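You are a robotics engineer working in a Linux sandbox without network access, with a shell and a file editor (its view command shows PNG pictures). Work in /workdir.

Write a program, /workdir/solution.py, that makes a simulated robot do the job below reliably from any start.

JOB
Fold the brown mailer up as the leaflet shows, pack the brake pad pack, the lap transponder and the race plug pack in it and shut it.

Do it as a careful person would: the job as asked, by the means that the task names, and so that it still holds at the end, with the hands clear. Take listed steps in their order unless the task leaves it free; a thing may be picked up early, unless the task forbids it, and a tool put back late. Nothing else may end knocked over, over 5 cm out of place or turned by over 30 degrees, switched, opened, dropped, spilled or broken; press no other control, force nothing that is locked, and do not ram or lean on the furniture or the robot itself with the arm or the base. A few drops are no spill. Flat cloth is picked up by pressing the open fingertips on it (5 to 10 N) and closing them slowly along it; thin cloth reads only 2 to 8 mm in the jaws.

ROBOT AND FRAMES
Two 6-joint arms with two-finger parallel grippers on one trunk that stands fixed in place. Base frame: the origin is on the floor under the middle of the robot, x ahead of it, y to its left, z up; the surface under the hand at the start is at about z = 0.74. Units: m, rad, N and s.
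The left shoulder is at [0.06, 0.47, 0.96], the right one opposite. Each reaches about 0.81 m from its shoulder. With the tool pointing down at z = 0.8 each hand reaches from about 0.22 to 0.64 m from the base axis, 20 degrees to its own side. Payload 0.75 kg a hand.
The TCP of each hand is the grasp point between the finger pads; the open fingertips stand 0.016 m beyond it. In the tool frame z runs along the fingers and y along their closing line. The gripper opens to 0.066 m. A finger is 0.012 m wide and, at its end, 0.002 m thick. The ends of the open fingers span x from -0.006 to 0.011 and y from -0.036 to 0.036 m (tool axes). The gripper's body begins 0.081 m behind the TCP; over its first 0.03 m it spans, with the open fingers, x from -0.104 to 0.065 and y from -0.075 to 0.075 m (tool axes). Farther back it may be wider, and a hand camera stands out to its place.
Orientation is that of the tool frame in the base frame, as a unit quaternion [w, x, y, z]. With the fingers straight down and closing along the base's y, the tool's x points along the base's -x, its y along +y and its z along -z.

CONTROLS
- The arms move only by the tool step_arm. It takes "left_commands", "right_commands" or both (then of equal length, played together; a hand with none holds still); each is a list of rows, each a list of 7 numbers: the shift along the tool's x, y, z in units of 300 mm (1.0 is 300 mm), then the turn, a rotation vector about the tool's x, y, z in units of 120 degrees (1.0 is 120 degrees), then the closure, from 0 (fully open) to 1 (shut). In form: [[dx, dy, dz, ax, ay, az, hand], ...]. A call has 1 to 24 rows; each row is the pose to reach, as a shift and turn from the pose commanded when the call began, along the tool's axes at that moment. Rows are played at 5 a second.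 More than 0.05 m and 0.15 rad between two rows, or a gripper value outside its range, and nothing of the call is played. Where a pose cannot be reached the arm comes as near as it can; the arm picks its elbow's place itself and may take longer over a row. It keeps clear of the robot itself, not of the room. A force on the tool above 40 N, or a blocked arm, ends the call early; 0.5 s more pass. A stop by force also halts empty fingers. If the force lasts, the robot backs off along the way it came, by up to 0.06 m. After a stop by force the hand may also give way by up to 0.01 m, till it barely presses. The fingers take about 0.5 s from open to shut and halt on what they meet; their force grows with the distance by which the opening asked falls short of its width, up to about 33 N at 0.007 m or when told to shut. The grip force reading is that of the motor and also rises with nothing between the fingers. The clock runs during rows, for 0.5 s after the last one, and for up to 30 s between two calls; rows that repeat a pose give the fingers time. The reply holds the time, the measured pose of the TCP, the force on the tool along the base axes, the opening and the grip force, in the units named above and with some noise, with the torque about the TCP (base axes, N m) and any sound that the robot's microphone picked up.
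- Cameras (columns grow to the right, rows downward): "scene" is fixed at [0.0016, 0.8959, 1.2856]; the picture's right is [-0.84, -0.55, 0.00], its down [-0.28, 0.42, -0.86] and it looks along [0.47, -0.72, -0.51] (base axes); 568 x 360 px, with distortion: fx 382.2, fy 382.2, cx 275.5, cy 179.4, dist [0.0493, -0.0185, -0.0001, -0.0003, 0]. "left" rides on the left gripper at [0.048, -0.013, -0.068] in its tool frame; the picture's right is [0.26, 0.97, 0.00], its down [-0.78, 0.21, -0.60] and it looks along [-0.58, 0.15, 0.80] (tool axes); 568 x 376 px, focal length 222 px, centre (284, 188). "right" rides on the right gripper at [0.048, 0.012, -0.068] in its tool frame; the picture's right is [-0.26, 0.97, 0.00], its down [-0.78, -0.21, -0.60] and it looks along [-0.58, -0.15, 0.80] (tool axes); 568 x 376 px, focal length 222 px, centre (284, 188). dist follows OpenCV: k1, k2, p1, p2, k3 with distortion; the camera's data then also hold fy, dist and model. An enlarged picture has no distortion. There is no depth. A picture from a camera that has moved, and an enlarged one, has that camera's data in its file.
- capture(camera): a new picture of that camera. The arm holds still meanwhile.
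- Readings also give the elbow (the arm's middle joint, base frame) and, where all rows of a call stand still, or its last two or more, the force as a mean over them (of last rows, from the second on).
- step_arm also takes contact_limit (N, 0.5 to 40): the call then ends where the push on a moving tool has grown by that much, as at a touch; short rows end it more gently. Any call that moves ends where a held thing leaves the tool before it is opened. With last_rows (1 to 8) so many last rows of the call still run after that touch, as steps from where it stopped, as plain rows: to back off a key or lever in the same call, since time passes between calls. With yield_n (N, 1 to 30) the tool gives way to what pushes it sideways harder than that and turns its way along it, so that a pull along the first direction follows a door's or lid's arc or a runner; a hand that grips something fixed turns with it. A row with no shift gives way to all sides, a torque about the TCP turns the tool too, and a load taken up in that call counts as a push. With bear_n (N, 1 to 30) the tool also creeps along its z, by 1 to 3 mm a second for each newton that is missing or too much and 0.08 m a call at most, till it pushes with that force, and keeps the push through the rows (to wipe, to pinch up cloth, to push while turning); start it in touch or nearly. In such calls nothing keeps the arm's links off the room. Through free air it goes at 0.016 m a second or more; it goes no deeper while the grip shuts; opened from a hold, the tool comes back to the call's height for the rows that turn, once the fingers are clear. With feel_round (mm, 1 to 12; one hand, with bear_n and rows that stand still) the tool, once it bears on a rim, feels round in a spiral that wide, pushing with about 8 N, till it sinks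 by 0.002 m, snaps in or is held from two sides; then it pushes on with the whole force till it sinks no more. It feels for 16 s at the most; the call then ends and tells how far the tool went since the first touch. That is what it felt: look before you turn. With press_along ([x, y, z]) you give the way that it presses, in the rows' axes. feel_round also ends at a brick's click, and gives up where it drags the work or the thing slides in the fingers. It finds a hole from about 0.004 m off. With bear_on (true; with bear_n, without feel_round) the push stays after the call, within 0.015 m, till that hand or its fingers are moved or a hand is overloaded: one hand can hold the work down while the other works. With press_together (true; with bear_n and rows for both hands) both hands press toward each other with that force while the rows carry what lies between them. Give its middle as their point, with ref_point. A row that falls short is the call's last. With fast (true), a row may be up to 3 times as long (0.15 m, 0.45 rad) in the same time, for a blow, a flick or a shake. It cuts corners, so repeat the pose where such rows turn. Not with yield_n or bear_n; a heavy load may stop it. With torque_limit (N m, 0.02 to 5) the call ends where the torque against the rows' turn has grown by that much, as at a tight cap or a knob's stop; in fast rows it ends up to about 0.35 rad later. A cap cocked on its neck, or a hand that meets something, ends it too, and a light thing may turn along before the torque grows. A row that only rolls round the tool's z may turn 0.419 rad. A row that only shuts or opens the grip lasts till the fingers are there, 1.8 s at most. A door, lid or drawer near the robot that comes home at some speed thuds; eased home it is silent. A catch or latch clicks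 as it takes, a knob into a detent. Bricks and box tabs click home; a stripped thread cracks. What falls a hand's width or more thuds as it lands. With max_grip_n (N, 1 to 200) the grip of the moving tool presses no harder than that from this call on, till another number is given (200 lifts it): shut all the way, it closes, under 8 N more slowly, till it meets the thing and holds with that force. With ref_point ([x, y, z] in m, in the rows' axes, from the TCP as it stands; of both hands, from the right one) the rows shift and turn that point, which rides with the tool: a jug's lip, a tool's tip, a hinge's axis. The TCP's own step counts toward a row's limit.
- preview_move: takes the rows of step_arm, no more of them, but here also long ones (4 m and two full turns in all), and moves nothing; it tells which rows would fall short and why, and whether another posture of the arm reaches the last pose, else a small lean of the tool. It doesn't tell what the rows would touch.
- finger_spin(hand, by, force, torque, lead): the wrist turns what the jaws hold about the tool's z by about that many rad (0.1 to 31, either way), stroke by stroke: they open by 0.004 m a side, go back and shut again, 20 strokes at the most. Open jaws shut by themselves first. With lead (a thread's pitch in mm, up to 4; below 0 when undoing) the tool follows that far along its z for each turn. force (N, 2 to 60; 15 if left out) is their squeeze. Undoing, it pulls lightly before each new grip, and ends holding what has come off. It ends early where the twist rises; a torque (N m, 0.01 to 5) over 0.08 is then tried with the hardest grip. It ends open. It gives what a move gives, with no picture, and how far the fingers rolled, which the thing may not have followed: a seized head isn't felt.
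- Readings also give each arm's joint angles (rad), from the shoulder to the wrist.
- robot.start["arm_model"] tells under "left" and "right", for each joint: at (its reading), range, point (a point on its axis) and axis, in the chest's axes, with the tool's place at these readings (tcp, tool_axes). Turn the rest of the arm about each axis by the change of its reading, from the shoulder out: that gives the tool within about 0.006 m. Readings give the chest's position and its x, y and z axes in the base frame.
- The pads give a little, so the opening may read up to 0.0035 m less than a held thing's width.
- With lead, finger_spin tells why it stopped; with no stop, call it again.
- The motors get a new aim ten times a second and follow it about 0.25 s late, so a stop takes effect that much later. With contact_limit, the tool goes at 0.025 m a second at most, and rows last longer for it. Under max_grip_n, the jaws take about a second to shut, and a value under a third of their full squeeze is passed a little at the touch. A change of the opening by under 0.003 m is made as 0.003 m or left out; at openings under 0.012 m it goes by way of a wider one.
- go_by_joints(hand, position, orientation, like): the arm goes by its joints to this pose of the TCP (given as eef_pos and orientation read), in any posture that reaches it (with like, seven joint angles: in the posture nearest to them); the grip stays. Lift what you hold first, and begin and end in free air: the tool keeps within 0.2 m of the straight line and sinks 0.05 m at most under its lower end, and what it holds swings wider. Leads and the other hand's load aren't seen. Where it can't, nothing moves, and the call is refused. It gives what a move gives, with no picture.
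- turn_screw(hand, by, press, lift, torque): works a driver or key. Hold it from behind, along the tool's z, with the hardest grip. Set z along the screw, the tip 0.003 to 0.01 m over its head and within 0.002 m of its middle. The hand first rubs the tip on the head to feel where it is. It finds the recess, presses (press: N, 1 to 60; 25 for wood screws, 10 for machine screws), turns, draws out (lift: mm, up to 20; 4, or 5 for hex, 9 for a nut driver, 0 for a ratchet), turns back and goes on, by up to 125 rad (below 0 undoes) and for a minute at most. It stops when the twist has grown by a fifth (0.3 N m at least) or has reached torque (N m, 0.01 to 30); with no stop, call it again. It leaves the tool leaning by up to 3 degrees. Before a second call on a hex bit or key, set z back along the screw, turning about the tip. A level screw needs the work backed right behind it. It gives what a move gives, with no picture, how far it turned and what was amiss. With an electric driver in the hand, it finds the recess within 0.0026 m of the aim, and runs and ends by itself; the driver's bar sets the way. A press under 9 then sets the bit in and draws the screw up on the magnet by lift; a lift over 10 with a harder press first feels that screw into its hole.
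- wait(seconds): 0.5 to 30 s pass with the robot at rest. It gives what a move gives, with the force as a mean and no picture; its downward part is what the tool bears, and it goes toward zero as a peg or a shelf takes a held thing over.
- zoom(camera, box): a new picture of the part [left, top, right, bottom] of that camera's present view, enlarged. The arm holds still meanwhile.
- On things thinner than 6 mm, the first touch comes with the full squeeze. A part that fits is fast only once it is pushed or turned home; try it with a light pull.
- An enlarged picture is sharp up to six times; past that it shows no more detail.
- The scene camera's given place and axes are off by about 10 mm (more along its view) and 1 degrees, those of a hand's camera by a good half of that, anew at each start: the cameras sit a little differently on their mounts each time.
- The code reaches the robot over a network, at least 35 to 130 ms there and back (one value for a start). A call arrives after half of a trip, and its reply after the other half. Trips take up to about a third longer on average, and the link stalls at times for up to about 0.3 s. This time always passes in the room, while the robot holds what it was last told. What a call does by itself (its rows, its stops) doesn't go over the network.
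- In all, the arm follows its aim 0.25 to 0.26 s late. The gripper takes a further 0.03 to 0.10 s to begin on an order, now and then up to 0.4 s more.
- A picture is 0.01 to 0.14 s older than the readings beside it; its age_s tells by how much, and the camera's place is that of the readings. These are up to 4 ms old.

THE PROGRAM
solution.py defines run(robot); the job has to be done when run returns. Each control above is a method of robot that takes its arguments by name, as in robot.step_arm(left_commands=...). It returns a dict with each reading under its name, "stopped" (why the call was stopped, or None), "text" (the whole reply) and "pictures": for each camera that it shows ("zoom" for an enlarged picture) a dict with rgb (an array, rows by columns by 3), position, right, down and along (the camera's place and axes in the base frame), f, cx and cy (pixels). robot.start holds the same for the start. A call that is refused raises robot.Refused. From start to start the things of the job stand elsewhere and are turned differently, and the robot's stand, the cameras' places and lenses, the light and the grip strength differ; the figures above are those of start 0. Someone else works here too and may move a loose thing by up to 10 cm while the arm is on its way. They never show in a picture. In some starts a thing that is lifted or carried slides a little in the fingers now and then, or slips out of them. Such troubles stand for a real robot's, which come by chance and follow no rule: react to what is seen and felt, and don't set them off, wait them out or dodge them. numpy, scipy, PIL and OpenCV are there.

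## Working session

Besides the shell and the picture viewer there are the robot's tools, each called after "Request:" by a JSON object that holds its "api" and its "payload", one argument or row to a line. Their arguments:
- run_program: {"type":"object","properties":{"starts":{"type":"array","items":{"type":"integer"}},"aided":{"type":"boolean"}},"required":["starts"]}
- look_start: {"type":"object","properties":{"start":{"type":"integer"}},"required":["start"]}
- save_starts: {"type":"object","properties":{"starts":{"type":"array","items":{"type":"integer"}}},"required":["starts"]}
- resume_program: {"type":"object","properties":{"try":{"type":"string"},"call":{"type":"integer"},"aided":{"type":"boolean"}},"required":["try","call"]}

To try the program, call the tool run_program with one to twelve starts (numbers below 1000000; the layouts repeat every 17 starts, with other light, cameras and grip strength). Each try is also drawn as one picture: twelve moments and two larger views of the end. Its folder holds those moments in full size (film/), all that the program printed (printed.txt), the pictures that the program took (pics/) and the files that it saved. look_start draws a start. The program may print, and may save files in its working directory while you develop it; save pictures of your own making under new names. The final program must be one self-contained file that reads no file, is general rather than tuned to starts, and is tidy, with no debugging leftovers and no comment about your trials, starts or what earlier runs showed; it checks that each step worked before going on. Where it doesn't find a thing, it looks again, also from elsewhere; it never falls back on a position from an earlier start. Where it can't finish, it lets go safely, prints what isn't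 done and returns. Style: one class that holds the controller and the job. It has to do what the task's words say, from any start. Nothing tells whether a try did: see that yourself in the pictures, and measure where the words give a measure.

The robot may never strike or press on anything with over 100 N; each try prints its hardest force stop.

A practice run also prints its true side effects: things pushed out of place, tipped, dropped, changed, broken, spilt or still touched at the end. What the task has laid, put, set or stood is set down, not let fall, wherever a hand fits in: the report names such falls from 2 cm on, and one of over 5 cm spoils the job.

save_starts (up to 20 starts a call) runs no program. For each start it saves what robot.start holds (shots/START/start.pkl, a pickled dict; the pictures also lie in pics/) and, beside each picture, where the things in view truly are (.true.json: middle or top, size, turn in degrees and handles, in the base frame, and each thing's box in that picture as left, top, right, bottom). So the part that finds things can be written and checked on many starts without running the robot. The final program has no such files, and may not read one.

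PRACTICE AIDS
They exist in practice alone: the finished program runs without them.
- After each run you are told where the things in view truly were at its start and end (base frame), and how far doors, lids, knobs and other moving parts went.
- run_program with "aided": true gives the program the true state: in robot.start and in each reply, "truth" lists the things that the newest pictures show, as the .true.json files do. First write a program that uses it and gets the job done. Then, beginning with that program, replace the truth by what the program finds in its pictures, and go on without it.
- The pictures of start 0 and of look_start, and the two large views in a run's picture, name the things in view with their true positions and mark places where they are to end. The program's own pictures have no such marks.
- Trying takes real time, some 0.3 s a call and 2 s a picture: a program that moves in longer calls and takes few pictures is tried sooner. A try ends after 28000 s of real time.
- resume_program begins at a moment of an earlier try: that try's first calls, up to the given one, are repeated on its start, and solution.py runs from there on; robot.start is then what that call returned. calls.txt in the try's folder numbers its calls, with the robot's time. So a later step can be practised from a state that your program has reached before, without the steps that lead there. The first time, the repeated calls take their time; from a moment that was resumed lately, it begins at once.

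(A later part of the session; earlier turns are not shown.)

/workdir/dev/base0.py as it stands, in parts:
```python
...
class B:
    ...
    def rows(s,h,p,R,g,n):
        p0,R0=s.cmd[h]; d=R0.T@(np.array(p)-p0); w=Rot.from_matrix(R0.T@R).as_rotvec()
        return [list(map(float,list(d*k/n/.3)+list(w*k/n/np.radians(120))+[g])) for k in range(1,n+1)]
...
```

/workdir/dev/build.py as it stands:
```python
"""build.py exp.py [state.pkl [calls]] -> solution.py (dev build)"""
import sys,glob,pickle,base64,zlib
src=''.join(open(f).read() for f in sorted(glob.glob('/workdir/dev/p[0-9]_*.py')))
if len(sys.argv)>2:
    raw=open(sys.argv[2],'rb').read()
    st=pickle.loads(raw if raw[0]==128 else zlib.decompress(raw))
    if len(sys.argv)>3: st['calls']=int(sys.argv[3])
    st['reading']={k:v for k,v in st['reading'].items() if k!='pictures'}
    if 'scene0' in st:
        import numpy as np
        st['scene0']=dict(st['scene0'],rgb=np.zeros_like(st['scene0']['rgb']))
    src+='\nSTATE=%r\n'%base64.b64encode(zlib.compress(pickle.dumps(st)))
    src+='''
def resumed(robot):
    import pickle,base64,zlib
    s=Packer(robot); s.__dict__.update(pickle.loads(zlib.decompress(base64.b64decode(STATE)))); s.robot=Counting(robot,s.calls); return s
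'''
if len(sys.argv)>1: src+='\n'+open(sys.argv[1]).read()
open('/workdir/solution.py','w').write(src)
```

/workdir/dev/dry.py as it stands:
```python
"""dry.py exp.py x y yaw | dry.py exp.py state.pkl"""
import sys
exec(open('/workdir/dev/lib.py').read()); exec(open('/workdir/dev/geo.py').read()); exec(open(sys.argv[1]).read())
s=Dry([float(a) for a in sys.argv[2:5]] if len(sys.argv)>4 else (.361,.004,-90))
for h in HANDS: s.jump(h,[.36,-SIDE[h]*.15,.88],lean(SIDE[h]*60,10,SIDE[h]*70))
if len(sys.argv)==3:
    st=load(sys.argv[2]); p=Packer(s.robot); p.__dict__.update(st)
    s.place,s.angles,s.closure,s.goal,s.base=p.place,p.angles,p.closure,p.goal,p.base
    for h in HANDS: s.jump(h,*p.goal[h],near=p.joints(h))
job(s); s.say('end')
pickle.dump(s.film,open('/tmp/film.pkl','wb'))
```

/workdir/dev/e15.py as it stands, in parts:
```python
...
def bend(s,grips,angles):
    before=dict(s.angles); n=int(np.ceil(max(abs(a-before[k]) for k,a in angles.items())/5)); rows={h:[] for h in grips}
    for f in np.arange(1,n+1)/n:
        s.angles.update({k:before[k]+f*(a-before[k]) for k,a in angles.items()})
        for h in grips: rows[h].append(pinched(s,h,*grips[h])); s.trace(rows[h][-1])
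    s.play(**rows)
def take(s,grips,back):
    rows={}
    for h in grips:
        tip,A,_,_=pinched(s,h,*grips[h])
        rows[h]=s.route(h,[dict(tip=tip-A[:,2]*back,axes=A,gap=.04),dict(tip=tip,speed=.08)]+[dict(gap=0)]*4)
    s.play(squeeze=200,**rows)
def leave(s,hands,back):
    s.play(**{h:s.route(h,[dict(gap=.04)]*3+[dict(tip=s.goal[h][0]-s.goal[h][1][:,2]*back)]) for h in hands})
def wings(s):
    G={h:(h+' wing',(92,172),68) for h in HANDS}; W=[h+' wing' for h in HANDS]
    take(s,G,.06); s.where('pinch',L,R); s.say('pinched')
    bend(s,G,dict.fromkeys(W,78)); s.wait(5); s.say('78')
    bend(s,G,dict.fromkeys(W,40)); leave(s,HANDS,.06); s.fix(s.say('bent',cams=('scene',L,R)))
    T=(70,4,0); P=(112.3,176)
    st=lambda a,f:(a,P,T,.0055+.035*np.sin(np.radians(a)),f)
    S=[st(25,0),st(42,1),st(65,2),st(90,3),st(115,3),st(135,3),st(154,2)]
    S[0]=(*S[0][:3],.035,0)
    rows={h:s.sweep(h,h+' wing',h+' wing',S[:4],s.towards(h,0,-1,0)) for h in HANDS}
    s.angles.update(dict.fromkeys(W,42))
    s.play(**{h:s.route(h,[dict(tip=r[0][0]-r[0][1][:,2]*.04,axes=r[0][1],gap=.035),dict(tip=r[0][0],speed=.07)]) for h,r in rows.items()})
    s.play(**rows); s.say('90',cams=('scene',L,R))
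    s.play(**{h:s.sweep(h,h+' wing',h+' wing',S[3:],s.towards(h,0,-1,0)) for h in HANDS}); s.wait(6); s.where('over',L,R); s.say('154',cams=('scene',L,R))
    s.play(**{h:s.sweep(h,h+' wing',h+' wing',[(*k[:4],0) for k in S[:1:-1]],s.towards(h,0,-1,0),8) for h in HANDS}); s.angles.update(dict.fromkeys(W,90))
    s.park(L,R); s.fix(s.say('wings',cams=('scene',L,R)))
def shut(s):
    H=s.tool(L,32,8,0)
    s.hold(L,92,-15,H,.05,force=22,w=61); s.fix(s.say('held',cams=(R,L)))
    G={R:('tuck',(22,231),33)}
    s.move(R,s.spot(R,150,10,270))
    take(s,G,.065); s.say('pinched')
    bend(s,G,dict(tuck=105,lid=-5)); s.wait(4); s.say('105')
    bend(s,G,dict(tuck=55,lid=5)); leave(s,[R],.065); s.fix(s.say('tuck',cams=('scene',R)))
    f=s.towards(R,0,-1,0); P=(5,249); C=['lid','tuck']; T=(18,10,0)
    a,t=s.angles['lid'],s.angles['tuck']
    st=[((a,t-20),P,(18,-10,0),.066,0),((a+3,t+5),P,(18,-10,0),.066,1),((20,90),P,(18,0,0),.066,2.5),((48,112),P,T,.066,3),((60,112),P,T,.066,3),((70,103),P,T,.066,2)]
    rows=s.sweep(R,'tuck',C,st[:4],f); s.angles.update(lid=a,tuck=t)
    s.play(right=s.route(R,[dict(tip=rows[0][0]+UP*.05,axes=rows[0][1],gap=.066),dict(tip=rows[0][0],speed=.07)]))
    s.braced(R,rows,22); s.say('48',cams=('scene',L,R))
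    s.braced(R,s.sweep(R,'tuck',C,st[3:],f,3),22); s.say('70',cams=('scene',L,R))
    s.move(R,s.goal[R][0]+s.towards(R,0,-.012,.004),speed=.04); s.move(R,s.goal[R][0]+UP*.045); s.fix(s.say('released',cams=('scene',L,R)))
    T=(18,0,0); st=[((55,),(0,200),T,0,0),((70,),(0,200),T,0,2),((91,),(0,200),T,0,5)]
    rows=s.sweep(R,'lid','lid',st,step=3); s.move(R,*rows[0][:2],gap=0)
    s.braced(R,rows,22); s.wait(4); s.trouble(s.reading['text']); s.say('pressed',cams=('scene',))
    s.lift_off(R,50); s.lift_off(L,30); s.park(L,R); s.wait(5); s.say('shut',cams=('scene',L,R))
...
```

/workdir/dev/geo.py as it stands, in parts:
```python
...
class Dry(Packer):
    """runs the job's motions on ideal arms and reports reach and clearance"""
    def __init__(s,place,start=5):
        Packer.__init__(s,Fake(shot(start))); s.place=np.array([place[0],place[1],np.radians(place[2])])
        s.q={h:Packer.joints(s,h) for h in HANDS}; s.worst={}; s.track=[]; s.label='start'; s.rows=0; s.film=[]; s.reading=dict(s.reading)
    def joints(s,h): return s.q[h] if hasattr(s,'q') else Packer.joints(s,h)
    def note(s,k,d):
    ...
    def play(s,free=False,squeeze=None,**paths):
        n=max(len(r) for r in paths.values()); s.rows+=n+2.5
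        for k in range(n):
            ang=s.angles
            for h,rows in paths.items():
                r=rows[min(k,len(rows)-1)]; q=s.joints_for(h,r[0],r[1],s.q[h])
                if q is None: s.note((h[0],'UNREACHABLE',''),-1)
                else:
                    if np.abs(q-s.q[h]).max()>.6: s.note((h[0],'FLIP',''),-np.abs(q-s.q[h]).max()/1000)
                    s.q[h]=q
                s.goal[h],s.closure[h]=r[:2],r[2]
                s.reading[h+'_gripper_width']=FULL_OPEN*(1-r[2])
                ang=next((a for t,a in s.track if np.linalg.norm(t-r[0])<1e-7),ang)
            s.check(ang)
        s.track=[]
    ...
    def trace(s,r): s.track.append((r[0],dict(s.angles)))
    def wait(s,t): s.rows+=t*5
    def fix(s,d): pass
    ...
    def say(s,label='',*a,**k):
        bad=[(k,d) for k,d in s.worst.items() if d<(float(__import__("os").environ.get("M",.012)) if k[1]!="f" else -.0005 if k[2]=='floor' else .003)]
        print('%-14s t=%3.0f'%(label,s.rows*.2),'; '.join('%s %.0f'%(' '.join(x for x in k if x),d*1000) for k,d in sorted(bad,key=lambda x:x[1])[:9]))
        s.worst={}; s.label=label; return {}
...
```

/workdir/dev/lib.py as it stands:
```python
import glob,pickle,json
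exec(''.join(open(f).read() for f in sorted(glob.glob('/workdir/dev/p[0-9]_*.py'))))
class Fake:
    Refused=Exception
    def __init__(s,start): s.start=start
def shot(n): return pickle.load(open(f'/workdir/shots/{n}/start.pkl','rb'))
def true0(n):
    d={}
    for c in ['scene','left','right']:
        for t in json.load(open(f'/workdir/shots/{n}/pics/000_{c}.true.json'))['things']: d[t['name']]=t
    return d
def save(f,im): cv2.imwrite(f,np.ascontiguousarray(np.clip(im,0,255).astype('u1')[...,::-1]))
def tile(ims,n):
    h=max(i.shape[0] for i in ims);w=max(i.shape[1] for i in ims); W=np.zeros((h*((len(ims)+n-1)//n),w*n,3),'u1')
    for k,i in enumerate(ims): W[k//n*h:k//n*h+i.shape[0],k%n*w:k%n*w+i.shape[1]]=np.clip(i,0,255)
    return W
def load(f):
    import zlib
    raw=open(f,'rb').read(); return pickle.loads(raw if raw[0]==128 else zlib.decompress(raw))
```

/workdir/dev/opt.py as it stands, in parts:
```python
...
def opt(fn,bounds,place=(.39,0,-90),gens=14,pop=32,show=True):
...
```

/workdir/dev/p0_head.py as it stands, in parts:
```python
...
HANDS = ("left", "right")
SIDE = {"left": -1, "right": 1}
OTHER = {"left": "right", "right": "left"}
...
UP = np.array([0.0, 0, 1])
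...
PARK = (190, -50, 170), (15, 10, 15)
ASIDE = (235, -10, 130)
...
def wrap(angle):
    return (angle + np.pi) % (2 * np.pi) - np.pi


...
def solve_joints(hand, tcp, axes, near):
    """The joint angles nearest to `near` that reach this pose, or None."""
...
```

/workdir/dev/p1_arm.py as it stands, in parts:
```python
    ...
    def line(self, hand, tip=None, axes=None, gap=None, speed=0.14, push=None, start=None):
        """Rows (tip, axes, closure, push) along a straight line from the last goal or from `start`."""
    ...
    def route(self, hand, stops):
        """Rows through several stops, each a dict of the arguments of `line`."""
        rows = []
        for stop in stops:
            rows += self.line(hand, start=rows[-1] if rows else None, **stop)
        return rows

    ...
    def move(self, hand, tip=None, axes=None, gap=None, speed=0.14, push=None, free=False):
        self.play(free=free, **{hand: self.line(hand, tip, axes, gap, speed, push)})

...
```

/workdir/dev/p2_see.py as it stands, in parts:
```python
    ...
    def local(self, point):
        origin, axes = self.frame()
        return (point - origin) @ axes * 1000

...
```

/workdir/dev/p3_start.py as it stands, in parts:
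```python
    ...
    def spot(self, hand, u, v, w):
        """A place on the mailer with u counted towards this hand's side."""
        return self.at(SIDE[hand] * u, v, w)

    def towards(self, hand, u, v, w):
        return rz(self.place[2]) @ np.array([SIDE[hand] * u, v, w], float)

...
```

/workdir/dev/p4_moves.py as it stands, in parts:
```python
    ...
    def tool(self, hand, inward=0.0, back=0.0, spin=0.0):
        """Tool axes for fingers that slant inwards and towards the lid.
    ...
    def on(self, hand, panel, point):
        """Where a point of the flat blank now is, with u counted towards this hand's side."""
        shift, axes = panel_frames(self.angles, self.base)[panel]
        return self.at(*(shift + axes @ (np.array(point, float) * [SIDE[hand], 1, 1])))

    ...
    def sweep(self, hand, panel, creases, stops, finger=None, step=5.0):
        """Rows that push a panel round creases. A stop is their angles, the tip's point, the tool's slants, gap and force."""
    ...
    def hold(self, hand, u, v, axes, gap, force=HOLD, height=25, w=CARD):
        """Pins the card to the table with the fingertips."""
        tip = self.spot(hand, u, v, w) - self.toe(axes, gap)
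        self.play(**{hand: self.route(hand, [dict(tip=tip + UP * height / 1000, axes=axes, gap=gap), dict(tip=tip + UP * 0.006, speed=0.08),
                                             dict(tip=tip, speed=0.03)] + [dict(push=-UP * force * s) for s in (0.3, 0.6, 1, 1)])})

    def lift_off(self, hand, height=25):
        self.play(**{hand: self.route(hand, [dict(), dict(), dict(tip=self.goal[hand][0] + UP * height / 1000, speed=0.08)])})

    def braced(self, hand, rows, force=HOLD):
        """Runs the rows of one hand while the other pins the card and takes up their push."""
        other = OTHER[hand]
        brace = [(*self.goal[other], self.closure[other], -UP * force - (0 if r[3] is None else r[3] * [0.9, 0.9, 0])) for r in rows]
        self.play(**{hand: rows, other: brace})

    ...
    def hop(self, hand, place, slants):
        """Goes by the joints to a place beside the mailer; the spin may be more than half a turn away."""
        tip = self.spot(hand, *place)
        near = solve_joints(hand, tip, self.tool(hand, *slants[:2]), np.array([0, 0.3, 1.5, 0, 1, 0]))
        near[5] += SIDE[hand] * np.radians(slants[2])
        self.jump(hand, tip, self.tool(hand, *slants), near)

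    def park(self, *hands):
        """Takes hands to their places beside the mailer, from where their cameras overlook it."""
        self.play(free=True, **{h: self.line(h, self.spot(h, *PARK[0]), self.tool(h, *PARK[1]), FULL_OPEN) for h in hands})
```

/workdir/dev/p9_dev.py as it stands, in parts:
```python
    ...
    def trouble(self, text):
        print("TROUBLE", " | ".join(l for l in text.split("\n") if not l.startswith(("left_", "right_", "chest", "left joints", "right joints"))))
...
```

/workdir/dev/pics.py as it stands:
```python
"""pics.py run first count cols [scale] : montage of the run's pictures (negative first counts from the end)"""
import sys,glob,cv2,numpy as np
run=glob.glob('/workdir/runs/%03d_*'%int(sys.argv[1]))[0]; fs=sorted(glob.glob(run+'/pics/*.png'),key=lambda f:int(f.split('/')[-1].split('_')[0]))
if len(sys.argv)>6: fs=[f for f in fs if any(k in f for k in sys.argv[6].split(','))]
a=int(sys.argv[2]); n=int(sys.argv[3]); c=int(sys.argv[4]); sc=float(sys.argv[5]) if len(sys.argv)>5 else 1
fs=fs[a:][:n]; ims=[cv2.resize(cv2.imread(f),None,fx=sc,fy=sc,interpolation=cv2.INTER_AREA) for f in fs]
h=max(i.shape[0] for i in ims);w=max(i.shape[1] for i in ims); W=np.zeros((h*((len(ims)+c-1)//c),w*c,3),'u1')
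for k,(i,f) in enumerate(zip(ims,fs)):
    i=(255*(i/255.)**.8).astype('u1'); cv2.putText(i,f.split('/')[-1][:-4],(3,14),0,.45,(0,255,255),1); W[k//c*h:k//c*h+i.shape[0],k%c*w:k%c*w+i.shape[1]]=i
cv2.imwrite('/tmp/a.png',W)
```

```bash
cd /workdir && python3 - <<'EOF'
e=open('dev/e15.py').read()
e=e.replace("(92,172),68)","(92,172),27)").replace("    take(s,G,.06); s.where","    s.play(**{h:s.line(h,s.spot(h,160,20,180),s.tool(h,27,4,0)) for h in HANDS})\n    take(s,G,.05); s.where")
e=e.replace("""    bend(s,G,dict.fromkeys(W,78)); s.wait(5); s.say('78')
    bend(s,G,dict.fromkeys(W,40)); leave(s,HANDS,.06)""","""    bend(s,G,dict(zip(W,(0,100)))); s.wait(4); s.say('R100')
    bend(s,G,dict(zip(W,(25,42)))); bend(s,G,dict(zip(W,(100,42)))); s.wait(4); s.say('L100')
    bend(s,G,dict.fromkeys(W,48)); leave(s,HANDS,.05)""")
e=e.replace("T=(70,4,0)","T=(58,4,0)").replace("S=[st(25,0),st(42,1),","S=[st(32,0),st(50,1),").replace("dict.fromkeys(W,42)","dict.fromkeys(W,52)")
e=e.replace("[dict(tip=r[0][0]-r[0][1][:,2]*.04,axes=r[0][1],gap=.035),","[dict(tip=r[0][0]-r[0][1][:,2]*.05+UP*.025,axes=r[0][1],gap=.035),dict(tip=r[0][0]-r[0][1][:,2]*.03),")
e=e.replace("    s.park(L,R); s.fix(s.say('wings'","    leave(s,HANDS,.06); s.park(L,R); s.fix(s.say('wings'")
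e=e.replace("H=s.tool(L,32,8,0)\n","H=s.tool(L,32,8,180); s.hop(L,ASIDE,(32,8,180))\n").replace("(22,231),33)","(30,231),18)").replace("s.spot(R,150,10,270)","s.spot(R,120,10,245)").replace(".065)",".052)")
e=e.replace("(18,-10,0)","(18,4,0)").replace("(18,0,0),.066","(18,4,0),.066").replace("rows[0][0]+UP*.05","rows[0][0]+UP*.035").replace("P=(5,249)","P=(18,249)")
open('dev/e15.py','w').write(e)
EOF
python3 dev/dry.py dev/e15.py runs/041_start5/s352.pkl 2>&1 | grep -v TROUBLE | sed 's/; l f left \(outer\|top\|inner\) [0-9]//g'; python3 dev/build.py dev/e15.py runs/041_start5/s352.pkl
```

```text
pinched        t=  4 r f right wing -1; l f left wing -1
R100           t= 12 r f right wing -1; l f left wing -1
L100           t= 23 l f left wing -8; r f right wing -1
bent           t= 27 r f right wing -1; l f left wing -1
90             t= 34 r f right wing -6; l f left wing -6
154            t= 43 r f right wing -0; l f left wing 1; l f lid 1; r f lid 1
wings          t= 50 l f left wing -11; r f right wing -0; l f lid 1; r f lid 1
held           t= 53 l f left outer 1
pinched        t= 58 r f tuck -1
105            t= 66 r f tuck -1; l cam tuck 4; r wrist PLATFORM 6; r rail right top 8; r rail right inner 8; r rail right outer 9
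tuck           t= 70 r f tuck -1; l cam tuck 3; r wrist PLATFORM 9
48             t= 79 r f tuck -12; r f lid -6; l cam tuck 6; r rail tuck 7; r cam tuck 10
70             t= 82 l f left outer 1; r f tuck 1; r f lid 2
released       t= 84 r f lid -0
pressed        t= 92 r f lid 0; hands Lcam Rhouse 2
shut           t=106 r f lid 0; hands Lcam Rhouse 2
end            t=106 
```

```bash
cd /workdir && python3 - <<'EOF'
e=open('dev/e15.py').read()
e=e.replace("32,8,180","35,17,180").replace("s.hold(L,92,-15,H,.05,force=22,w=61)","H=s.tool(L,38,0,180); s.hold(L,91.5,-22,H,.044,force=22,w=61)").replace("tuck=105,lid=-5","tuck=105,lid=-16")
e=e.replace("T=(18,0,0); st=[((55,),(0,200),T,0,0),((70,),(0,200),T,0,2),((91,),(0,200),T,0,5)]","T=(28,0,0); st=[((55,),(10,200),T,0,0),((70,),(10,200),T,0,2),((91,),(10,200),T,0,5)]")
open('dev/e15.py','w').write(e)
g=open('dev/geo.py').read()
g=g.replace("        s.track=[]\n    def swing","        s.track=s.track[-300:]\n    def swing").replace("ang=next((a for t,a in s.track if np.linalg.norm(t-r[0])<1e-7),ang)","a=next((a for t,a in s.track[::-1] if t is r[0]),None) or next((a for t,a in s.track[::-1] if k<n-1 and np.linalg.norm(t-r[0])<1e-9 and r[0] is not rows[0][0]),None)\n                if a: ang={m:(ang[m] if m.startswith(OTHER[h]) and ang is not s.angles else a[m]) for m in a}")
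open('dev/geo.py','w').write(g)
EOF
python3 dev/dry.py dev/e15.py runs/041_start5/s352.pkl 2>&1 | grep -v TROUBLE | sed 's/; l f left \(outer\|top\|inner\) [0-9]//g'; python3 dev/build.py dev/e15.py runs/041_start5/s352.pkl
```

```text
pinched        t=  4 r f right wing -1; l f left wing -1
R100           t= 12 r f right wing -1; l f left wing -1
L100           t= 23 r f right wing -1; l f left wing -1
bent           t= 27 r f right wing -1; l f left wing -1
90             t= 34 l f left wing -0; r f right wing -0
154            t= 43 r f right wing -0; l f left wing -0; l f lid 1; r f lid 1
wings          t= 50 r f right wing -0; l f left wing -0; l f lid 1; r f lid 1
held           t= 53 l f left top 1
pinched        t= 58 r f tuck -1
105            t= 66 r f tuck -1
tuck           t= 70 r f tuck -1
48             t= 79 r f tuck 0; l cam tuck 10
70             t= 82 l f left top 1; r f tuck 1; r f lid 2
released       t= 84 r f lid -0
pressed        t= 92 r f lid 0
shut           t=106 r f lid 0
end            t=106 
```

Request:
{"api": "resume_program", "payload": {
  "try": "041_start5",
  "call": 352,
  "aided": true
}}

```text
start 5: the program crashed; ended at 598 s after 31 calls; force stops 0; side effects: none; picture: runs/042_start5/film.png
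truly, at the start (base frame, m): brown mailer middle [0.361, 0.004, 0.741], turned -90.0 degrees; brake pad pack middle [0.498, 0.306, 0.748], turned 74.0 degrees; brown mailer inside top [0.365, 0.004, 0.743], turned -90.0 degrees; lap transponder middle [0.56, -0.348, 0.749], turned 84.0 degrees; race plug pack middle [0.412, -0.36, 0.751], turned 53.0 degrees; brown mailer left outer wall middle [0.362, 0.122, 0.741], turned to -0.0 degrees (shut 90.0, open 0.0); brown mailer left front ear middle [0.28, 0.113, 0.741], turned to -0.0 degrees (shut 90.0, open 0.0); brown mailer front wall middle [0.278, 0.005, 0.741], turned to 0.0 degrees (shut 90.0, open 0.0); brown mailer left wall top middle [0.363, 0.155, 0.741], turned to 0.0 degrees (shut 90.0, open 0.0); brown mailer left back ear middle [0.444, 0.112, 0.741], turned to 0.0 degrees (shut 90.0, open 0.0); brown mailer back wall middle [0.445, 0.003, 0.741], turned to -0.0 degrees (shut 90.0, open 0.0); brown mailer left inner wall middle [0.363, 0.187, 0.741], turned to 0.0 degrees (shut 90.0, open 0.0); brown mailer right outer wall middle [0.361, -0.114, 0.741], turned to -0.0 degrees (shut 90.0, open 0.0); brown mailer right front ear middle [0.279, -0.104, 0.741], turned to -0.0 degrees (shut 90.0, open 0.0); brown mailer left lid wing middle [0.528, 0.101, 0.741], turned to 0.0 degrees (shut 90.0, open 0.0); brown mailer lid middle [0.527, 0.003, 0.741], turned to -0.0 degrees (shut 90.0, open 0.0)
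truly, at the end (base frame, m): brown mailer middle [0.374, 0.001, 0.741], turned -86.0 degrees; brake pad pack middle [0.379, 0.046, 0.751], turned -6.0 degrees; brown mailer inside top [0.378, 0.001, 0.743], turned -86.0 degrees; lap transponder middle [0.377, -0.049, 0.752], turned -169.0 degrees; race plug pack middle [0.371, -0.006, 0.754], turned -177.0 degrees; brown mailer left lid wing middle [0.396, 0.079, 0.851], turned to 90.5 degrees (shut 90.0, open 0.0); brown mailer right lid wing middle [0.406, -0.075, 0.851], turned to 87.6 degrees (shut 90.0, open 0.0); brown mailer left wall top middle [0.369, 0.086, 0.801], turned to 80.2 degrees (shut 90.0, open 0.0); brown mailer right wall top middle [0.379, -0.084, 0.801], turned to 80.3 degrees (shut 90.0, open 0.0); brown mailer left outer wall middle [0.369, 0.089, 0.771], turned to 89.6 degrees (shut 90.0, open 0.0); brown mailer right outer wall middle [0.38, -0.087, 0.771], turned to 89.6 degrees (shut 90.0, open 0.0); brown mailer left inner wall middle [0.369, 0.082, 0.773], turned to 99.0 degrees (shut 90.0, open 0.0); brown mailer right inner wall middle [0.379, -0.08, 0.773], turned to 98.9 degrees (shut 90.0, open 0.0); brown mailer right back ear middle [0.409, -0.082, 0.77], turned to 89.5 degrees (shut 90.0, open 0.0); brown mailer tuck flap middle [0.415, 0.003, 0.93], turned to 0.4 degrees (shut 90.0, open 0.0); brown mailer lid middle [0.423, 0.004, 0.853], turned to 5.5 degrees (shut 90.0, open 0.0)
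truly, parts that move: brown mailer left outer wall turns from 90 (shut) to 0 (open) degrees: -0 at the start, -0 to 89.6 on the way, 89.6 at the end; brown mailer left front ear turns from 90 (shut) to 0 (open) degrees: -0 at the start, -0 to 89.7 on the way, 89.7 at the end; brown mailer front wall turns from 90 (shut) to 0 (open) degrees: 0 at the start, 0 to 91 on the way, 90 at the end; brown mailer left wall top turns from 90 (shut) to 0 (open) degrees: 0 at the start, 0 to 80.2 on the way, 80.2 at the end; brown mailer left back ear turns from 90 (shut) to 0 (open) degrees: 0 at the start, 0 to 89.5 on the way, 89.5 at the end; brown mailer back wall turns from 90 (shut) to 0 (open) degrees: -0 at the start, -0 to 89.5 on the way, 89.4 at the end; brown mailer left inner wall turns from 90 (shut) to 0 (open) degrees: 0 at the start, 0 to 99 on the way, 99 at the end; brown mailer right outer wall turns from 90 (shut) to 0 (open) degrees: -0 at the start, -0 to 89.6 on the way, 89.6 at the end
   pinch l [-93.6  56.2 122.6]/[-1.6  3.6  3.4] g1.7 F[-11.  -9.   7.] r [ 94.8  55.7 123.2]/[2.8 3.1 4. ] g1.7 F[ 9. -9.  7.]
[pinched t=546 #355]  | M [1. 1. 2.] -0.7 t0 | l [-93.6  56.2 122.6]/[-1.6  3.6  3.4] r [ 94.8  55.7 123.2]/[2.8 3.1 4. ]
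[R100 t=556 #358] RLW=99.2 | M [2. 3. 2.] 0.3 t0 | l [-93.3  56.9 122.9]/[-1.3  4.4  3.7] r [ 72.5  39.  122.4]/[-2.3  0.9  4.1]
[L100 t=567 #362] LLW=98.5 RLW=43.7 | M [2. 5. 2.] 1.3 t0 | l [-74.9  41.5 121.6]/[-0.1  3.4  3.3] r [ 89.8  47.1 122.6]/[1.5 4.4 4. ]
[bent t=571 #367] LLW=46.8 RLW=49.2 | M [2. 5. 1.] 1.3 t0 | l [-102.6   24.   159.6]/[-0.3  1.8 -2.4]
[90 t=578 #372] LLW=93.6 RLW=91.2 | M [1. 1. 1.] -0.7 t0 | l [-79.5  36.5 122.2]/[ 2.2 -0.8 -0.1] r [ 79.   34.1 122.9]/[-2.6 -3.3  0.5]
   over l [-49.   52.5 122.9]/[-2.   7.7  0.1] g19.0 F[-4. -4.  2.] r [ 51.3  50.6 122.5]/[ 4.3  5.8 -0.2] g19.4 F[ 6. -5.  4.]
[154 t=589 #377] LLW=153.2 lid=3.4 RLW=148.7 | M [-0.  5.  1.] -0.7 t0 | l [-49.   52.5 122.9]/[-2.   7.7  0.1] r [ 51.3  50.6 122.5]/[ 4.3  5.8 -0.2]
[wings t=597 #383] LLW=90.5 lid=5.5 RLW=87.6 | M [-1.  2.  1.] 0.3 t0 | 
Traceback (most recent call last):
  File "solution.py", line 883, in run
    s=resumed(robot); job(s)
                      ~~~^^^
  File "solution.py", line 881, in job
    wings(s); shut(s)
              ~~~~^^^
  File "solution.py", line 861, in shut
    H=s.tool(L,35,17,180); s.hop(L,ASIDE,(35,17,180))
                           ~~~~~^^^^^^^^^^^^^^^^^^^^^
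  File "solution.py", line 762, in hop
    self.jump(hand, tip, self.tool(hand, *slants), near)
    ~~~~~~~~~^^^^^^^^^^^^^^^^^^^^^^^^^^^^^^^^^^^^^^^^^^^
  File "solution.py", line 356, in jump
    raise Stuck("the %s arm cannot reach %s" % (hand, np.round(tip, 3)))
<run_path>.Stuck: the left arm cannot reach [0.344 0.235 0.87 ]
```

```bash
cd /workdir && cat > /tmp/t1.py <<'EOF'
exec(open('/workdir/dev/opt.py').read())
s=Dry((.374,0,-86))
for pl,T in (((235,-10,130),(35,17,0)),((235,-10,130),(38,0,0)),((160,-22,130),(38,0,0)),((92,-22,62),(38,0,0))):
    A=s.tool(L,*T); print(solve_joints(L,s.spot(L,*pl),A,np.array([0,.3,1.5,0,1,0.])).round(2))
EOF
python3 /tmp/t1.py
python3 - <<'EOF'
e=open('/workdir/dev/e15.py').read()
e=e.replace("H=s.tool(L,35,17,180); s.hop(L,ASIDE,(35,17,180))","s.hop(L,(200,-10,130),(25,-5,180))").replace("wings(s); shut(s)","shut(s)")
open('/workdir/dev/e15.py','w').write(e)
EOF
python3 dev/dry.py dev/e15.py runs/042_start5/s383.pkl 2>&1 | grep -v TROUBLE | sed 's/; l f left \(outer\|top\|inner\) [0-9]//g'; python3 dev/build.py dev/e15.py runs/042_start5/s383.pkl
```

```text
[-0.5   0.04  2.41 -1.27  0.38  2.24]
[-0.39  0.13  2.27 -1.03  0.7   1.92]
[-0.61  0.21  2.15 -1.04  0.59  1.74]
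[-0.75  0.49  1.99 -1.27  0.46  1.88]
held           t=  3 l f left top 1
pinched        t=  7 r f tuck -1
105            t= 16 r f tuck -1
tuck           t= 20 r f tuck -1
48             t= 29 r f tuck 0; l cam tuck 10
70             t= 32 l f left top 1; r f tuck 1; r f lid 2
released       t= 33 r f lid -0
pressed        t= 42 r f lid 0
shut           t= 55 r f lid 0
end            t= 55 
```

```bash
cd /workdir && python3 - <<'EOF'
p=open('/workdir/dev/p4_moves.py').read()
p=p.replace("        near[5] += SIDE[hand]","        if near[4] < 0:\n            near = wrap(near + [0, 0, 0, np.pi, -2 * near[4], np.pi])\n        near[5] += SIDE[hand]")
open('/workdir/dev/p4_moves.py','w').write(p)
EOF
python3 dev/build.py dev/e15.py runs/042_start5/s383.pkl
```

```text
(no output)
```

Request:
{"api": "resume_program", "payload": {
  "try": "042_start5",
  "call": 383,
  "aided": true
}}

```text
start 5: the program ran to its end; ended at 664 s after 41 calls; force stops 0; side effects: none; picture: runs/043_start5/film.png
truly, at the start (base frame, m): brown mailer middle [0.361, 0.004, 0.741], turned -90.0 degrees; brake pad pack middle [0.498, 0.306, 0.748], turned 74.0 degrees; brown mailer inside top [0.365, 0.004, 0.743], turned -90.0 degrees; lap transponder middle [0.56, -0.348, 0.749], turned 84.0 degrees; race plug pack middle [0.412, -0.36, 0.751], turned 53.0 degrees; brown mailer left outer wall middle [0.362, 0.122, 0.741], turned to -0.0 degrees (shut 90.0, open 0.0); brown mailer left front ear middle [0.28, 0.113, 0.741], turned to -0.0 degrees (shut 90.0, open 0.0); brown mailer front wall middle [0.278, 0.005, 0.741], turned to 0.0 degrees (shut 90.0, open 0.0); brown mailer left wall top middle [0.363, 0.155, 0.741], turned to 0.0 degrees (shut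 90.0, open 0.0); brown mailer left back ear middle [0.444, 0.112, 0.741], turned to 0.0 degrees (shut 90.0, open 0.0); brown mailer back wall middle [0.445, 0.003, 0.741], turned to -0.0 degrees (shut 90.0, open 0.0); brown mailer left inner wall middle [0.363, 0.187, 0.741], turned to 0.0 degrees (shut 90.0, open 0.0); brown mailer right outer wall middle [0.361, -0.114, 0.741], turned to -0.0 degrees (shut 90.0, open 0.0); brown mailer right front ear middle [0.279, -0.104, 0.741], turned to -0.0 degrees (shut 90.0, open 0.0); brown mailer left lid wing middle [0.528, 0.101, 0.741], turned to 0.0 degrees (shut 90.0, open 0.0); brown mailer lid middle [0.527, 0.003, 0.741], turned to -0.0 degrees (shut 90.0, open 0.0)
truly, at the end (base frame, m): brown mailer middle [0.283, 0.0, 0.741], turned -98.0 degrees; brake pad pack middle [0.298, 0.043, 0.751], turned -18.0 degrees; brown mailer inside top [0.287, 0.0, 0.743], turned -98.0 degrees; lap transponder middle [0.276, -0.051, 0.752], turned -180.0 degrees; race plug pack middle [0.279, -0.006, 0.754], turned 172.0 degrees; brown mailer left lid wing middle [0.329, 0.071, 0.854], turned to 90.4 degrees (shut 90.0, open 0.0); brown mailer right lid wing middle [0.307, -0.082, 0.854], turned to 87.3 degrees (shut 90.0, open 0.0); brown mailer left wall top middle [0.295, 0.085, 0.801], turned to 80.3 degrees (shut 90.0, open 0.0); brown mailer right wall top middle [0.271, -0.084, 0.801], turned to 80.3 degrees (shut 90.0, open 0.0); brown mailer left outer wall middle [0.296, 0.088, 0.771], turned to 89.6 degrees (shut 90.0, open 0.0); brown mailer left inner wall middle [0.295, 0.081, 0.773], turned to 98.9 degrees (shut 90.0, open 0.0); brown mailer right outer wall middle [0.271, -0.087, 0.771], turned to 89.6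 degrees (shut 90.0, open 0.0); brown mailer right back ear middle [0.301, -0.088, 0.77], turned to 89.5 degrees (shut 90.0, open 0.0); brown mailer tuck flap middle [0.317, -0.005, 0.914], turned to 72.7 degrees (shut 90.0, open 0.0); brown mailer right inner wall middle [0.272, -0.08, 0.773], turned to 98.9 degrees (shut 90.0, open 0.0); brown mailer lid middle [0.339, -0.008, 0.853], turned to -2.0 degrees (shut 90.0, open 0.0)
truly, parts that move: brown mailer left outer wall turns from 90 (shut) to 0 (open) degrees: -0 at the start, -0 to 90.4 on the way, 89.6 at the end; brown mailer left front ear turns from 90 (shut) to 0 (open) degrees: -0 at the start, -0 to 90.1 on the way, 90.1 at the end; brown mailer front wall turns from 90 (shut) to 0 (open) degrees: 0 at the start, 0 to 90 on the way, 90 at the end; brown mailer left wall top turns from 90 (shut) to 0 (open) degrees: 0 at the start, 0 to 80.3 on the way, 80.3 at the end; brown mailer left back ear turns from 90 (shut) to 0 (open) degrees: 0 at the start, 0 to 90 on the way, 90 at the end; brown mailer back wall turns from 90 (shut) to 0 (open) degrees: -0 at the start, -0 to 91.3 on the way, 89.4 at the end; brown mailer left inner wall turns from 90 (shut) to 0 (open) degrees: 0 at the start, 0 to 99 on the way, 98.9 at the end; brown mailer right outer wall turns from 90 (shut) to 0 (open) degrees: -0 at the start, -0 to 89.6 on the way, 89.6 at the end
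[held t=603 #387] BW=90.2 | M [-1.  2.  1.] 0.3 t0 | l [-88.5 -22.3  61.9]/[-0.9 -0.3 -2.2]
[pinched t=608 #390] lid=7.3 TF=-1.0 | M [1. 1. 1.] -0.7 t0 | l [-87.1 -21.9  61.8]/[-1.  -0.3 -2.3]
[105 t=618 #393] BW=86.6 lid=-9.2 TF=101.1 | M [1. 2. 2.] -0.7 t0 | l [-87.1 -21.8  61.7]/[-1.1 -0.2 -2.4]
[tuck t=622 #397] BW=90.8 lid=1.0 TF=54.7 | M [1. 2. 1.] -0.7 t0 | l [-87.  -21.7  61.6]/[-1.  -0.1 -2.4]
[48 t=632 #403] lid=23.2 TF=59.2 | M [1. 1. 1.] -0.7 t0 | l [-87.4 -22.9  61.3]/[-1.3 -0.3 -2.7] r [ 21.8   2.1 107. ]/[3.8 7.2 1.5]
[70 t=635 #407] lid=27.7 TF=72.6 | M [1. 1. 1.] -0.7 t0 | l [-87.5 -22.9  61.3]/[-1.4 -0.3 -2.8] r [22.7  6.9 87.3]/[ 4.7 24.9 18.3]
[released t=637 #412] lid=25.5 TF=59.2 | M [  8. -16.   2.] -9.7 t1 | l [-88.3 -25.2  59.7]/[-2.2 -2.6 -4.4] r [ 22.6 -24.7 115.3]/[ 4.6  5.2 -2.7]
TROUBLE time: 647.3
[pressed t=647 #416] lid=4.0 TF=117.4 | M [ 3. -7.  1.] -3.7 t0 | l [-94.9 -24.1  58.1]/[-3.2 -3.5 -6. ] r [17.4 24.7 92.9]/[ 7.4 59.  32.5]
[shut t=663 #424] lid=-2.0 TF=72.7 | M [ -2. -75.   1.] -3.7 t0 |
```

```bash
cd /workdir && python3 dev/pics.py 43 2 15 3 0.8
```

```text
(no output)
```

View /tmp/a.png

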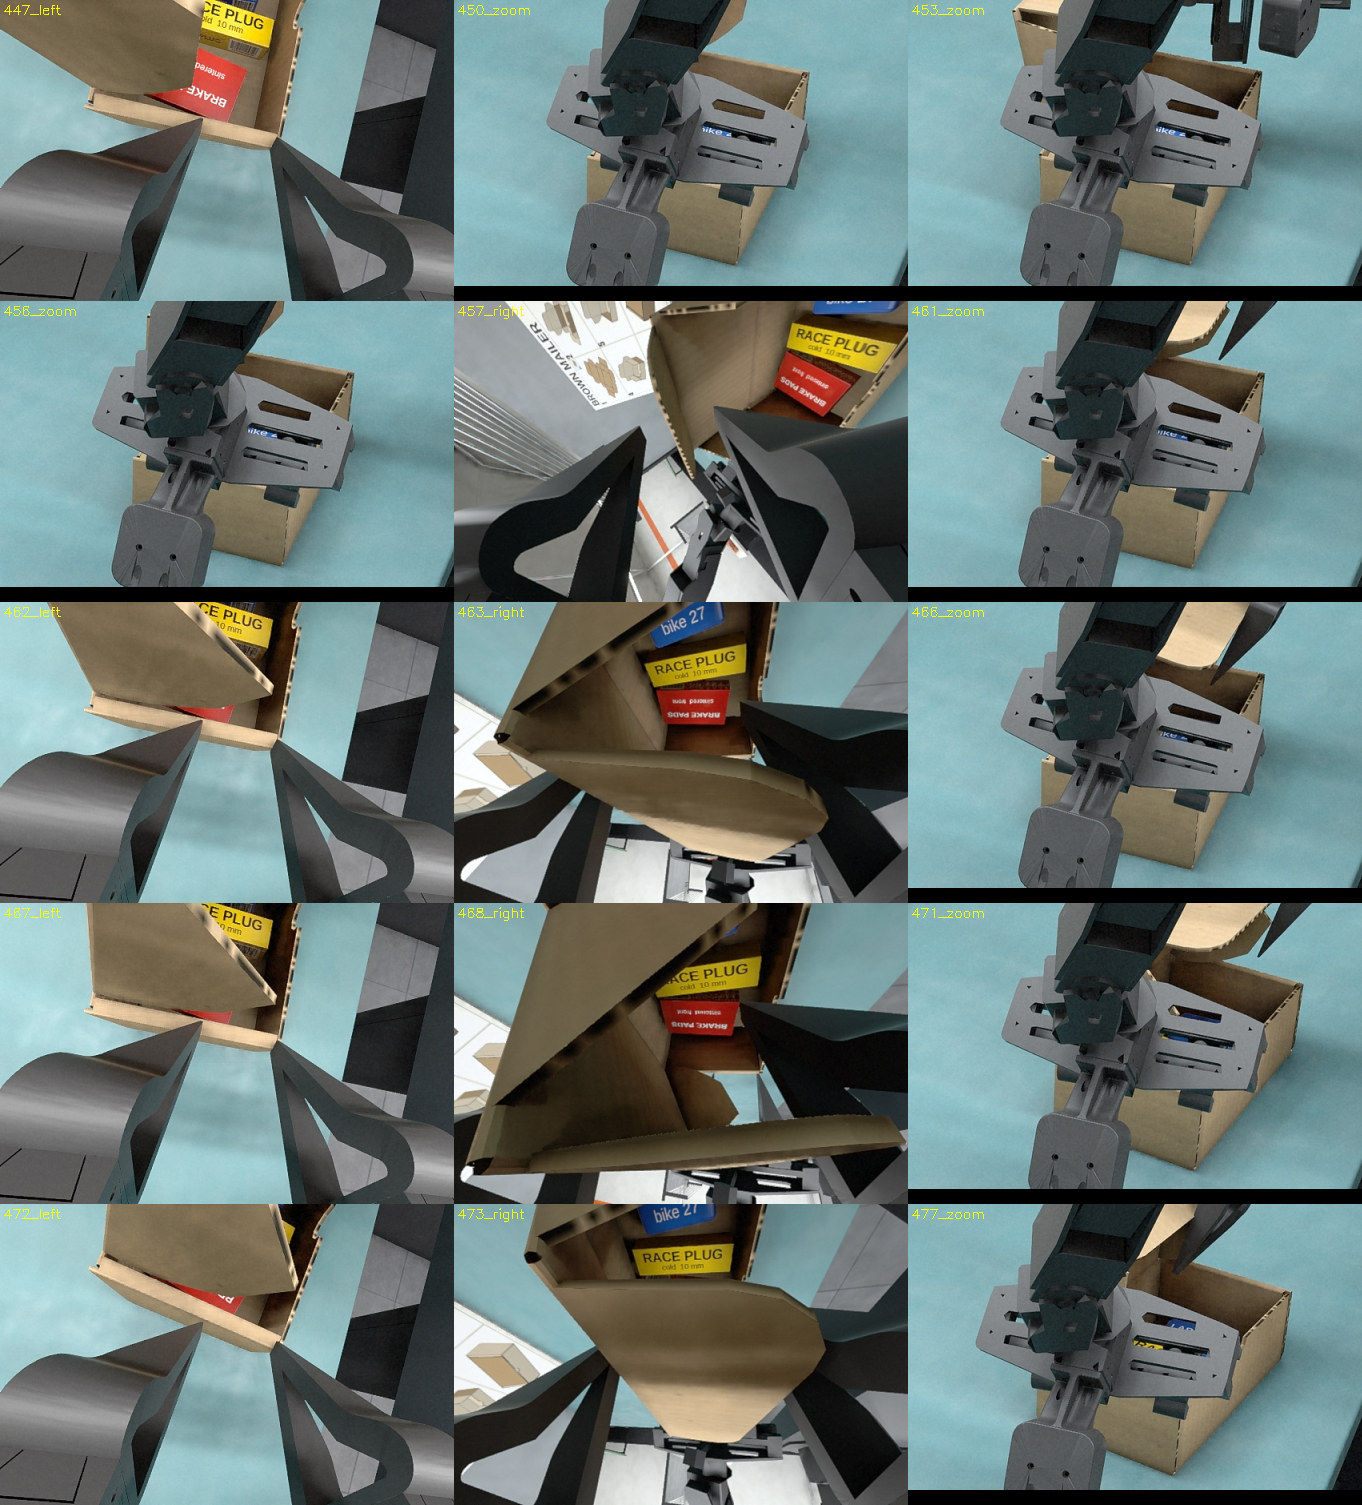

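```bash
cd /workdir
cat > dev/e16.py <<'EOF'
L,R='left','right'
def roof(s,h,stops):
    rows=[]
    for a,b in zip(stops[:1]+stops,stops):
        for lid,tuck in np.linspace(a,b,int(np.abs(np.subtract(a,b))@[1/2.5,1/5])+2)[1:]:
            s.angles.update(lid=lid,tuck=tuck)
            A,B=s.on(h,'lid',(12,184,0)),s.on(h,'tuck',(12,247,0)); d=s.local(A)-s.local(B)
            axes=s.tool(h,22,np.degrees(np.arctan2(d[2],d[1])),0)
            rows.append(((A+B)/2-axes[:,0]*.005,axes,1-np.linalg.norm(d)/66,None)); s.trace(rows[-1])
    return rows,np.degrees(np.arctan2(d[2],d[1])),np.linalg.norm(d)/1000
def job(s):
    b=s.towards(R,0,1,0); T=(22,5,0); P=(12,198); a=s.angles['lid']; t=s.angles['tuck']
    st=[(a-6,P,T,.066,0),(a+8,P,T,.066,2),(50,P,T,.066,2.5),(80,P,(22,-3,0),.066,3)]
    rows=s.sweep(R,'lid','lid',st[:3],b,3); s.angles.update(lid=a)
    s.play(right=s.route(R,[dict(tip=s.spot(R,50,-25,215),gap=.066),dict(tip=rows[0][0]+UP*.06,axes=rows[0][1]),dict(tip=rows[0][0],speed=.07)]))
    s.braced(R,rows,22); s.say('50',cams=(L,R))
    s.braced(R,s.sweep(R,'lid','lid',st[2:],b,3),22); s.wait(2); s.say('80',cams=(L,R))
    s.braced(R,s.sweep(R,'lid','lid',[st[-1],(42,P,(22,-18,0),.066,0),(38,(12,184),(22,-24,0),.066,0)],b,5),22); s.say('back',cams=(L,R))
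    s.braced(R,roof(s,R,[(42,45),(50,112)])[0],22); s.say('roof',cams=(L,R))
    s.braced(R,roof(s,R,[(50,112),(60,112)])[0],22); s.say('60',cams=(L,R))
    rows,back,gap=roof(s,R,[(60,112),(70,105)]); s.braced(R,rows,22); s.say('70',cams=(L,R))
    P=(12,184); st=[(70,P,(22,back,0),gap,2),(72,P,(25,0,0),.052,2),(80,P,(28,-8,0),.052,3),(91,P,(28,-8,0),.052,6)]
    s.angles['tuck']=95
    s.braced(R,s.sweep(R,'lid','lid',st,b,2.5),22); s.wait(4); s.trouble(s.reading['text']); s.say('pressed',cams=(L,R))
    s.lift_off(R,50); s.lift_off(L,30); s.park(R); s.move(L,s.spot(L,200,-10,130)); s.hop(L,*PARK); s.wait(10); s.say('shut',cams=('scene',L,R))
def run(robot):
    s=resumed(robot); job(s)
EOF
python3 dev/dry.py dev/e16.py runs/043_start5/s397.pkl 2>&1 | grep -v TROUBLE | sed 's/; l f left \(outer\|top\|inner\) [0-9]//g'; python3 dev/build.py dev/e16.py runs/043_start5/s397.pkl
```

```text
50             t=  8 r f tuck -3; l f left outer -0; l f left top -0; r f lid -0; l f left wing 3; l cam tuck 9; l cam lid 11
80             t= 12 r f tuck -3; l f left outer -0; l f left top -0; r f lid 0; l f left wing 3
back           t= 15 l f left outer -0; l f left top -0; r f lid 0; r f tuck 2; l f left wing 3
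roof           t= 19 l f left outer -0; l f left top -0; r f tuck 0; r f lid 1; l f left wing 3
60             t= 21 l f left outer -0; l f left top -0; r f tuck 0; r f lid 1; l f left wing 3
70             t= 23 l f left outer -0; l f left top -0; r f tuck 0; r f lid 1; l f left wing 3
pressed        t= 30 r f tuck -1; l f left outer -0; l f left top -0; r f lid 0; l f left wing 3; l f lid 3; r q4 12
shut           t= 47 l f left outer -0; l f left top -0; r f lid 1
end            t= 47 
```

```bash
cd /workdir && sed -i 's/P=(12,198)/P=(12,203)/; s/(72,P,(25,0,0),.052,2)/(70,P,(22,back,0),.052,2),(72,P,(25,0,0),.052,2)/' dev/e16.py && python3 dev/build.py dev/e16.py runs/043_start5/s397.pkl
```

```text
(no output)
```

Request:
{"api": "resume_program", "payload": {
  "try": "043_start5",
  "call": 397,
  "aided": true
}}

```text
start 5: the program ran to its end; ended at 676 s after 33 calls; force stops 0; side effects: none; picture: runs/044_start5/film.png
truly, at the start (base frame, m): brown mailer middle [0.361, 0.004, 0.741], turned -90.0 degrees; brake pad pack middle [0.498, 0.306, 0.748], turned 74.0 degrees; brown mailer inside top [0.365, 0.004, 0.743], turned -90.0 degrees; lap transponder middle [0.56, -0.348, 0.749], turned 84.0 degrees; race plug pack middle [0.412, -0.36, 0.751], turned 53.0 degrees; brown mailer left outer wall middle [0.362, 0.122, 0.741], turned to -0.0 degrees (shut 90.0, open 0.0); brown mailer left front ear middle [0.28, 0.113, 0.741], turned to -0.0 degrees (shut 90.0, open 0.0); brown mailer front wall middle [0.278, 0.005, 0.741], turned to 0.0 degrees (shut 90.0, open 0.0); brown mailer left wall top middle [0.363, 0.155, 0.741], turned to 0.0 degrees (shut 90.0, open 0.0); brown mailer left back ear middle [0.444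, 0.112, 0.741], turned to 0.0 degrees (shut 90.0, open 0.0); brown mailer back wall middle [0.445, 0.003, 0.741], turned to -0.0 degrees (shut 90.0, open 0.0); brown mailer left inner wall middle [0.363, 0.187, 0.741], turned to 0.0 degrees (shut 90.0, open 0.0); brown mailer right outer wall middle [0.361, -0.114, 0.741], turned to -0.0 degrees (shut 90.0, open 0.0); brown mailer right front ear middle [0.279, -0.104, 0.741], turned to -0.0 degrees (shut 90.0, open 0.0); brown mailer left lid wing middle [0.528, 0.101, 0.741], turned to 0.0 degrees (shut 90.0, open 0.0); brown mailer lid middle [0.527, 0.003, 0.741], turned to -0.0 degrees (shut 90.0, open 0.0)
truly, at the end (base frame, m): brown mailer middle [0.375, 0.001, 0.741], turned -86.0 degrees; brake pad pack middle [0.38, 0.046, 0.751], turned -6.0 degrees; lap transponder middle [0.378, -0.049, 0.752], turned -168.0 degrees; race plug pack middle [0.372, -0.006, 0.754], turned -176.0 degrees; brown mailer left lid wing middle [0.367, 0.077, 0.814], turned to 90.4 degrees (shut 90.0, open 0.0); brown mailer right lid wing middle [0.377, -0.077, 0.814], turned to 88.0 degrees (shut 90.0, open 0.0); brown mailer left wall top middle [0.369, 0.086, 0.801], turned to 80.2 degrees (shut 90.0, open 0.0); brown mailer right wall top middle [0.38, -0.084, 0.801], turned to 80.3 degrees (shut 90.0, open 0.0); brown mailer left outer wall middle [0.369, 0.089, 0.771], turned to 89.6 degrees (shut 90.0, open 0.0); brown mailer left inner wall middle [0.369, 0.082, 0.773], turned to 99.0 degrees (shut 90.0, open 0.0); brown mailer right outer wall middle [0.381, -0.087, 0.771], turned to 89.6 degrees (shut 90.0, open 0.0); brown mailer right inner wall middle [0.38, -0.08, 0.773], turned to 98.9 degrees (shut 90.0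, open 0.0); brown mailer tuck flap middle [0.317, -0.003, 0.857], turned to 45.9 degrees (shut 90.0, open 0.0); brown mailer lid middle [0.385, 0.002, 0.831], turned to 53.2 degrees (shut 90.0, open 0.0); brown mailer front wall middle [0.321, -0.003, 0.771], turned to 90.6 degrees (shut 90.0, open 0.0); brown mailer back wall middle [0.428, 0.004, 0.771], turned to 91.1 degrees (shut 90.0, open 0.0)
truly, parts that move: brown mailer left outer wall turns from 90 (shut) to 0 (open) degrees: -0 at the start, -0 to 90.4 on the way, 89.6 at the end; brown mailer left front ear turns from 90 (shut) to 0 (open) degrees: -0 at the start, -0 to -0 on the way, -0 at the end; brown mailer front wall turns from 90 (shut) to 0 (open) degrees: 0 at the start, 0 to 91.3 on the way, 90.6 at the end; brown mailer left wall top turns from 90 (shut) to 0 (open) degrees: 0 at the start, 0 to 80.2 on the way, 80.2 at the end; brown mailer left back ear turns from 90 (shut) to 0 (open) degrees: 0 at the start, 0 to 0 on the way, 0 at the end; brown mailer back wall turns from 90 (shut) to 0 (open) degrees: -0 at the start, -0 to 91.3 on the way, 91.1 at the end; brown mailer left inner wall turns from 90 (shut) to 0 (open) degrees: 0 at the start, 0 to 99 on the way, 99 at the end; brown mailer right outer wall turns from 90 (shut) to 0 (open) degrees: -0 at the start, -0 to 89.6 on the way, 89.6 at the end
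[50 t=630 #401] lid=50.2 | M [1. 2. 1.] -0.7 t0 | l [-87.3 -21.9  61.3]/[-1.3 -0.3 -2.7] r [ 14.4 -43.6 114.9]/[ 2.4  2.9 -2.2]
[80 t=636 #405] lid=80.6 RLW=88.7 | M [1. 2. 1.] -0.7 t0 | l [-87.3 -21.8  61.2]/[-1.2 -0.2 -2.9] r [ 13.2 -67.4  77.9]/[ 1.2 -0.1 -2.5]
[back t=639 #408] lid=46.6 RLW=87.8 | M [1. 2. 1.] -0.7 t0 | l [-87.9 -21.7  61.3]/[-1.9 -0.1 -2.8] r [ 14.  -16.5 131.6]/[2.  1.4 0.3]
[roof t=643 #411] BW=89.2 lid=58.6 TF=83.4 | M [1. 2. 1.] -0.7 t0 | l [-88.  -21.8  61.2]/[-2.  -0.2 -2.9] r [  3.6 -25.2 104.1]/[-3.8 -6.6 -0.7]
[60 t=645 #414] lid=67.5 RLW=88.4 TF=81.9 | M [1. 2. 1.] -0.7 t0 | l [-88.  -21.8  61.2]/[-2.  -0.2 -2.9] r [  3.4 -31.5  91.6]/[-4.  -6.3  0. ]
[70 t=647 #417] lid=75.7 TF=78.7 | M [1. 2. 1.] -0.7 t0 | l [-88.  -21.7  61.1]/[-2.  -0.1 -2.9] r [  3.5 -35.6  78. ]/[-3.9 -4.5  0.5]
TROUBLE time: 655.9
[pressed t=656 #421] BW=91.3 FW=91.3 lid=86.7 TF=42.1 | M [1. 2. 1.] -0.7 t0 | l [-87.7 -21.7  61. ]/[-1.7 -0.1 -3. ] r [ 12.1 -44.1  69.7]/[ 0.1 -1.1  3.5]
[shut t=676 #430] FW=90.6 lid=53.2 TF=45.9 | M [1. 2. 1.] -0.7 t0 |
```

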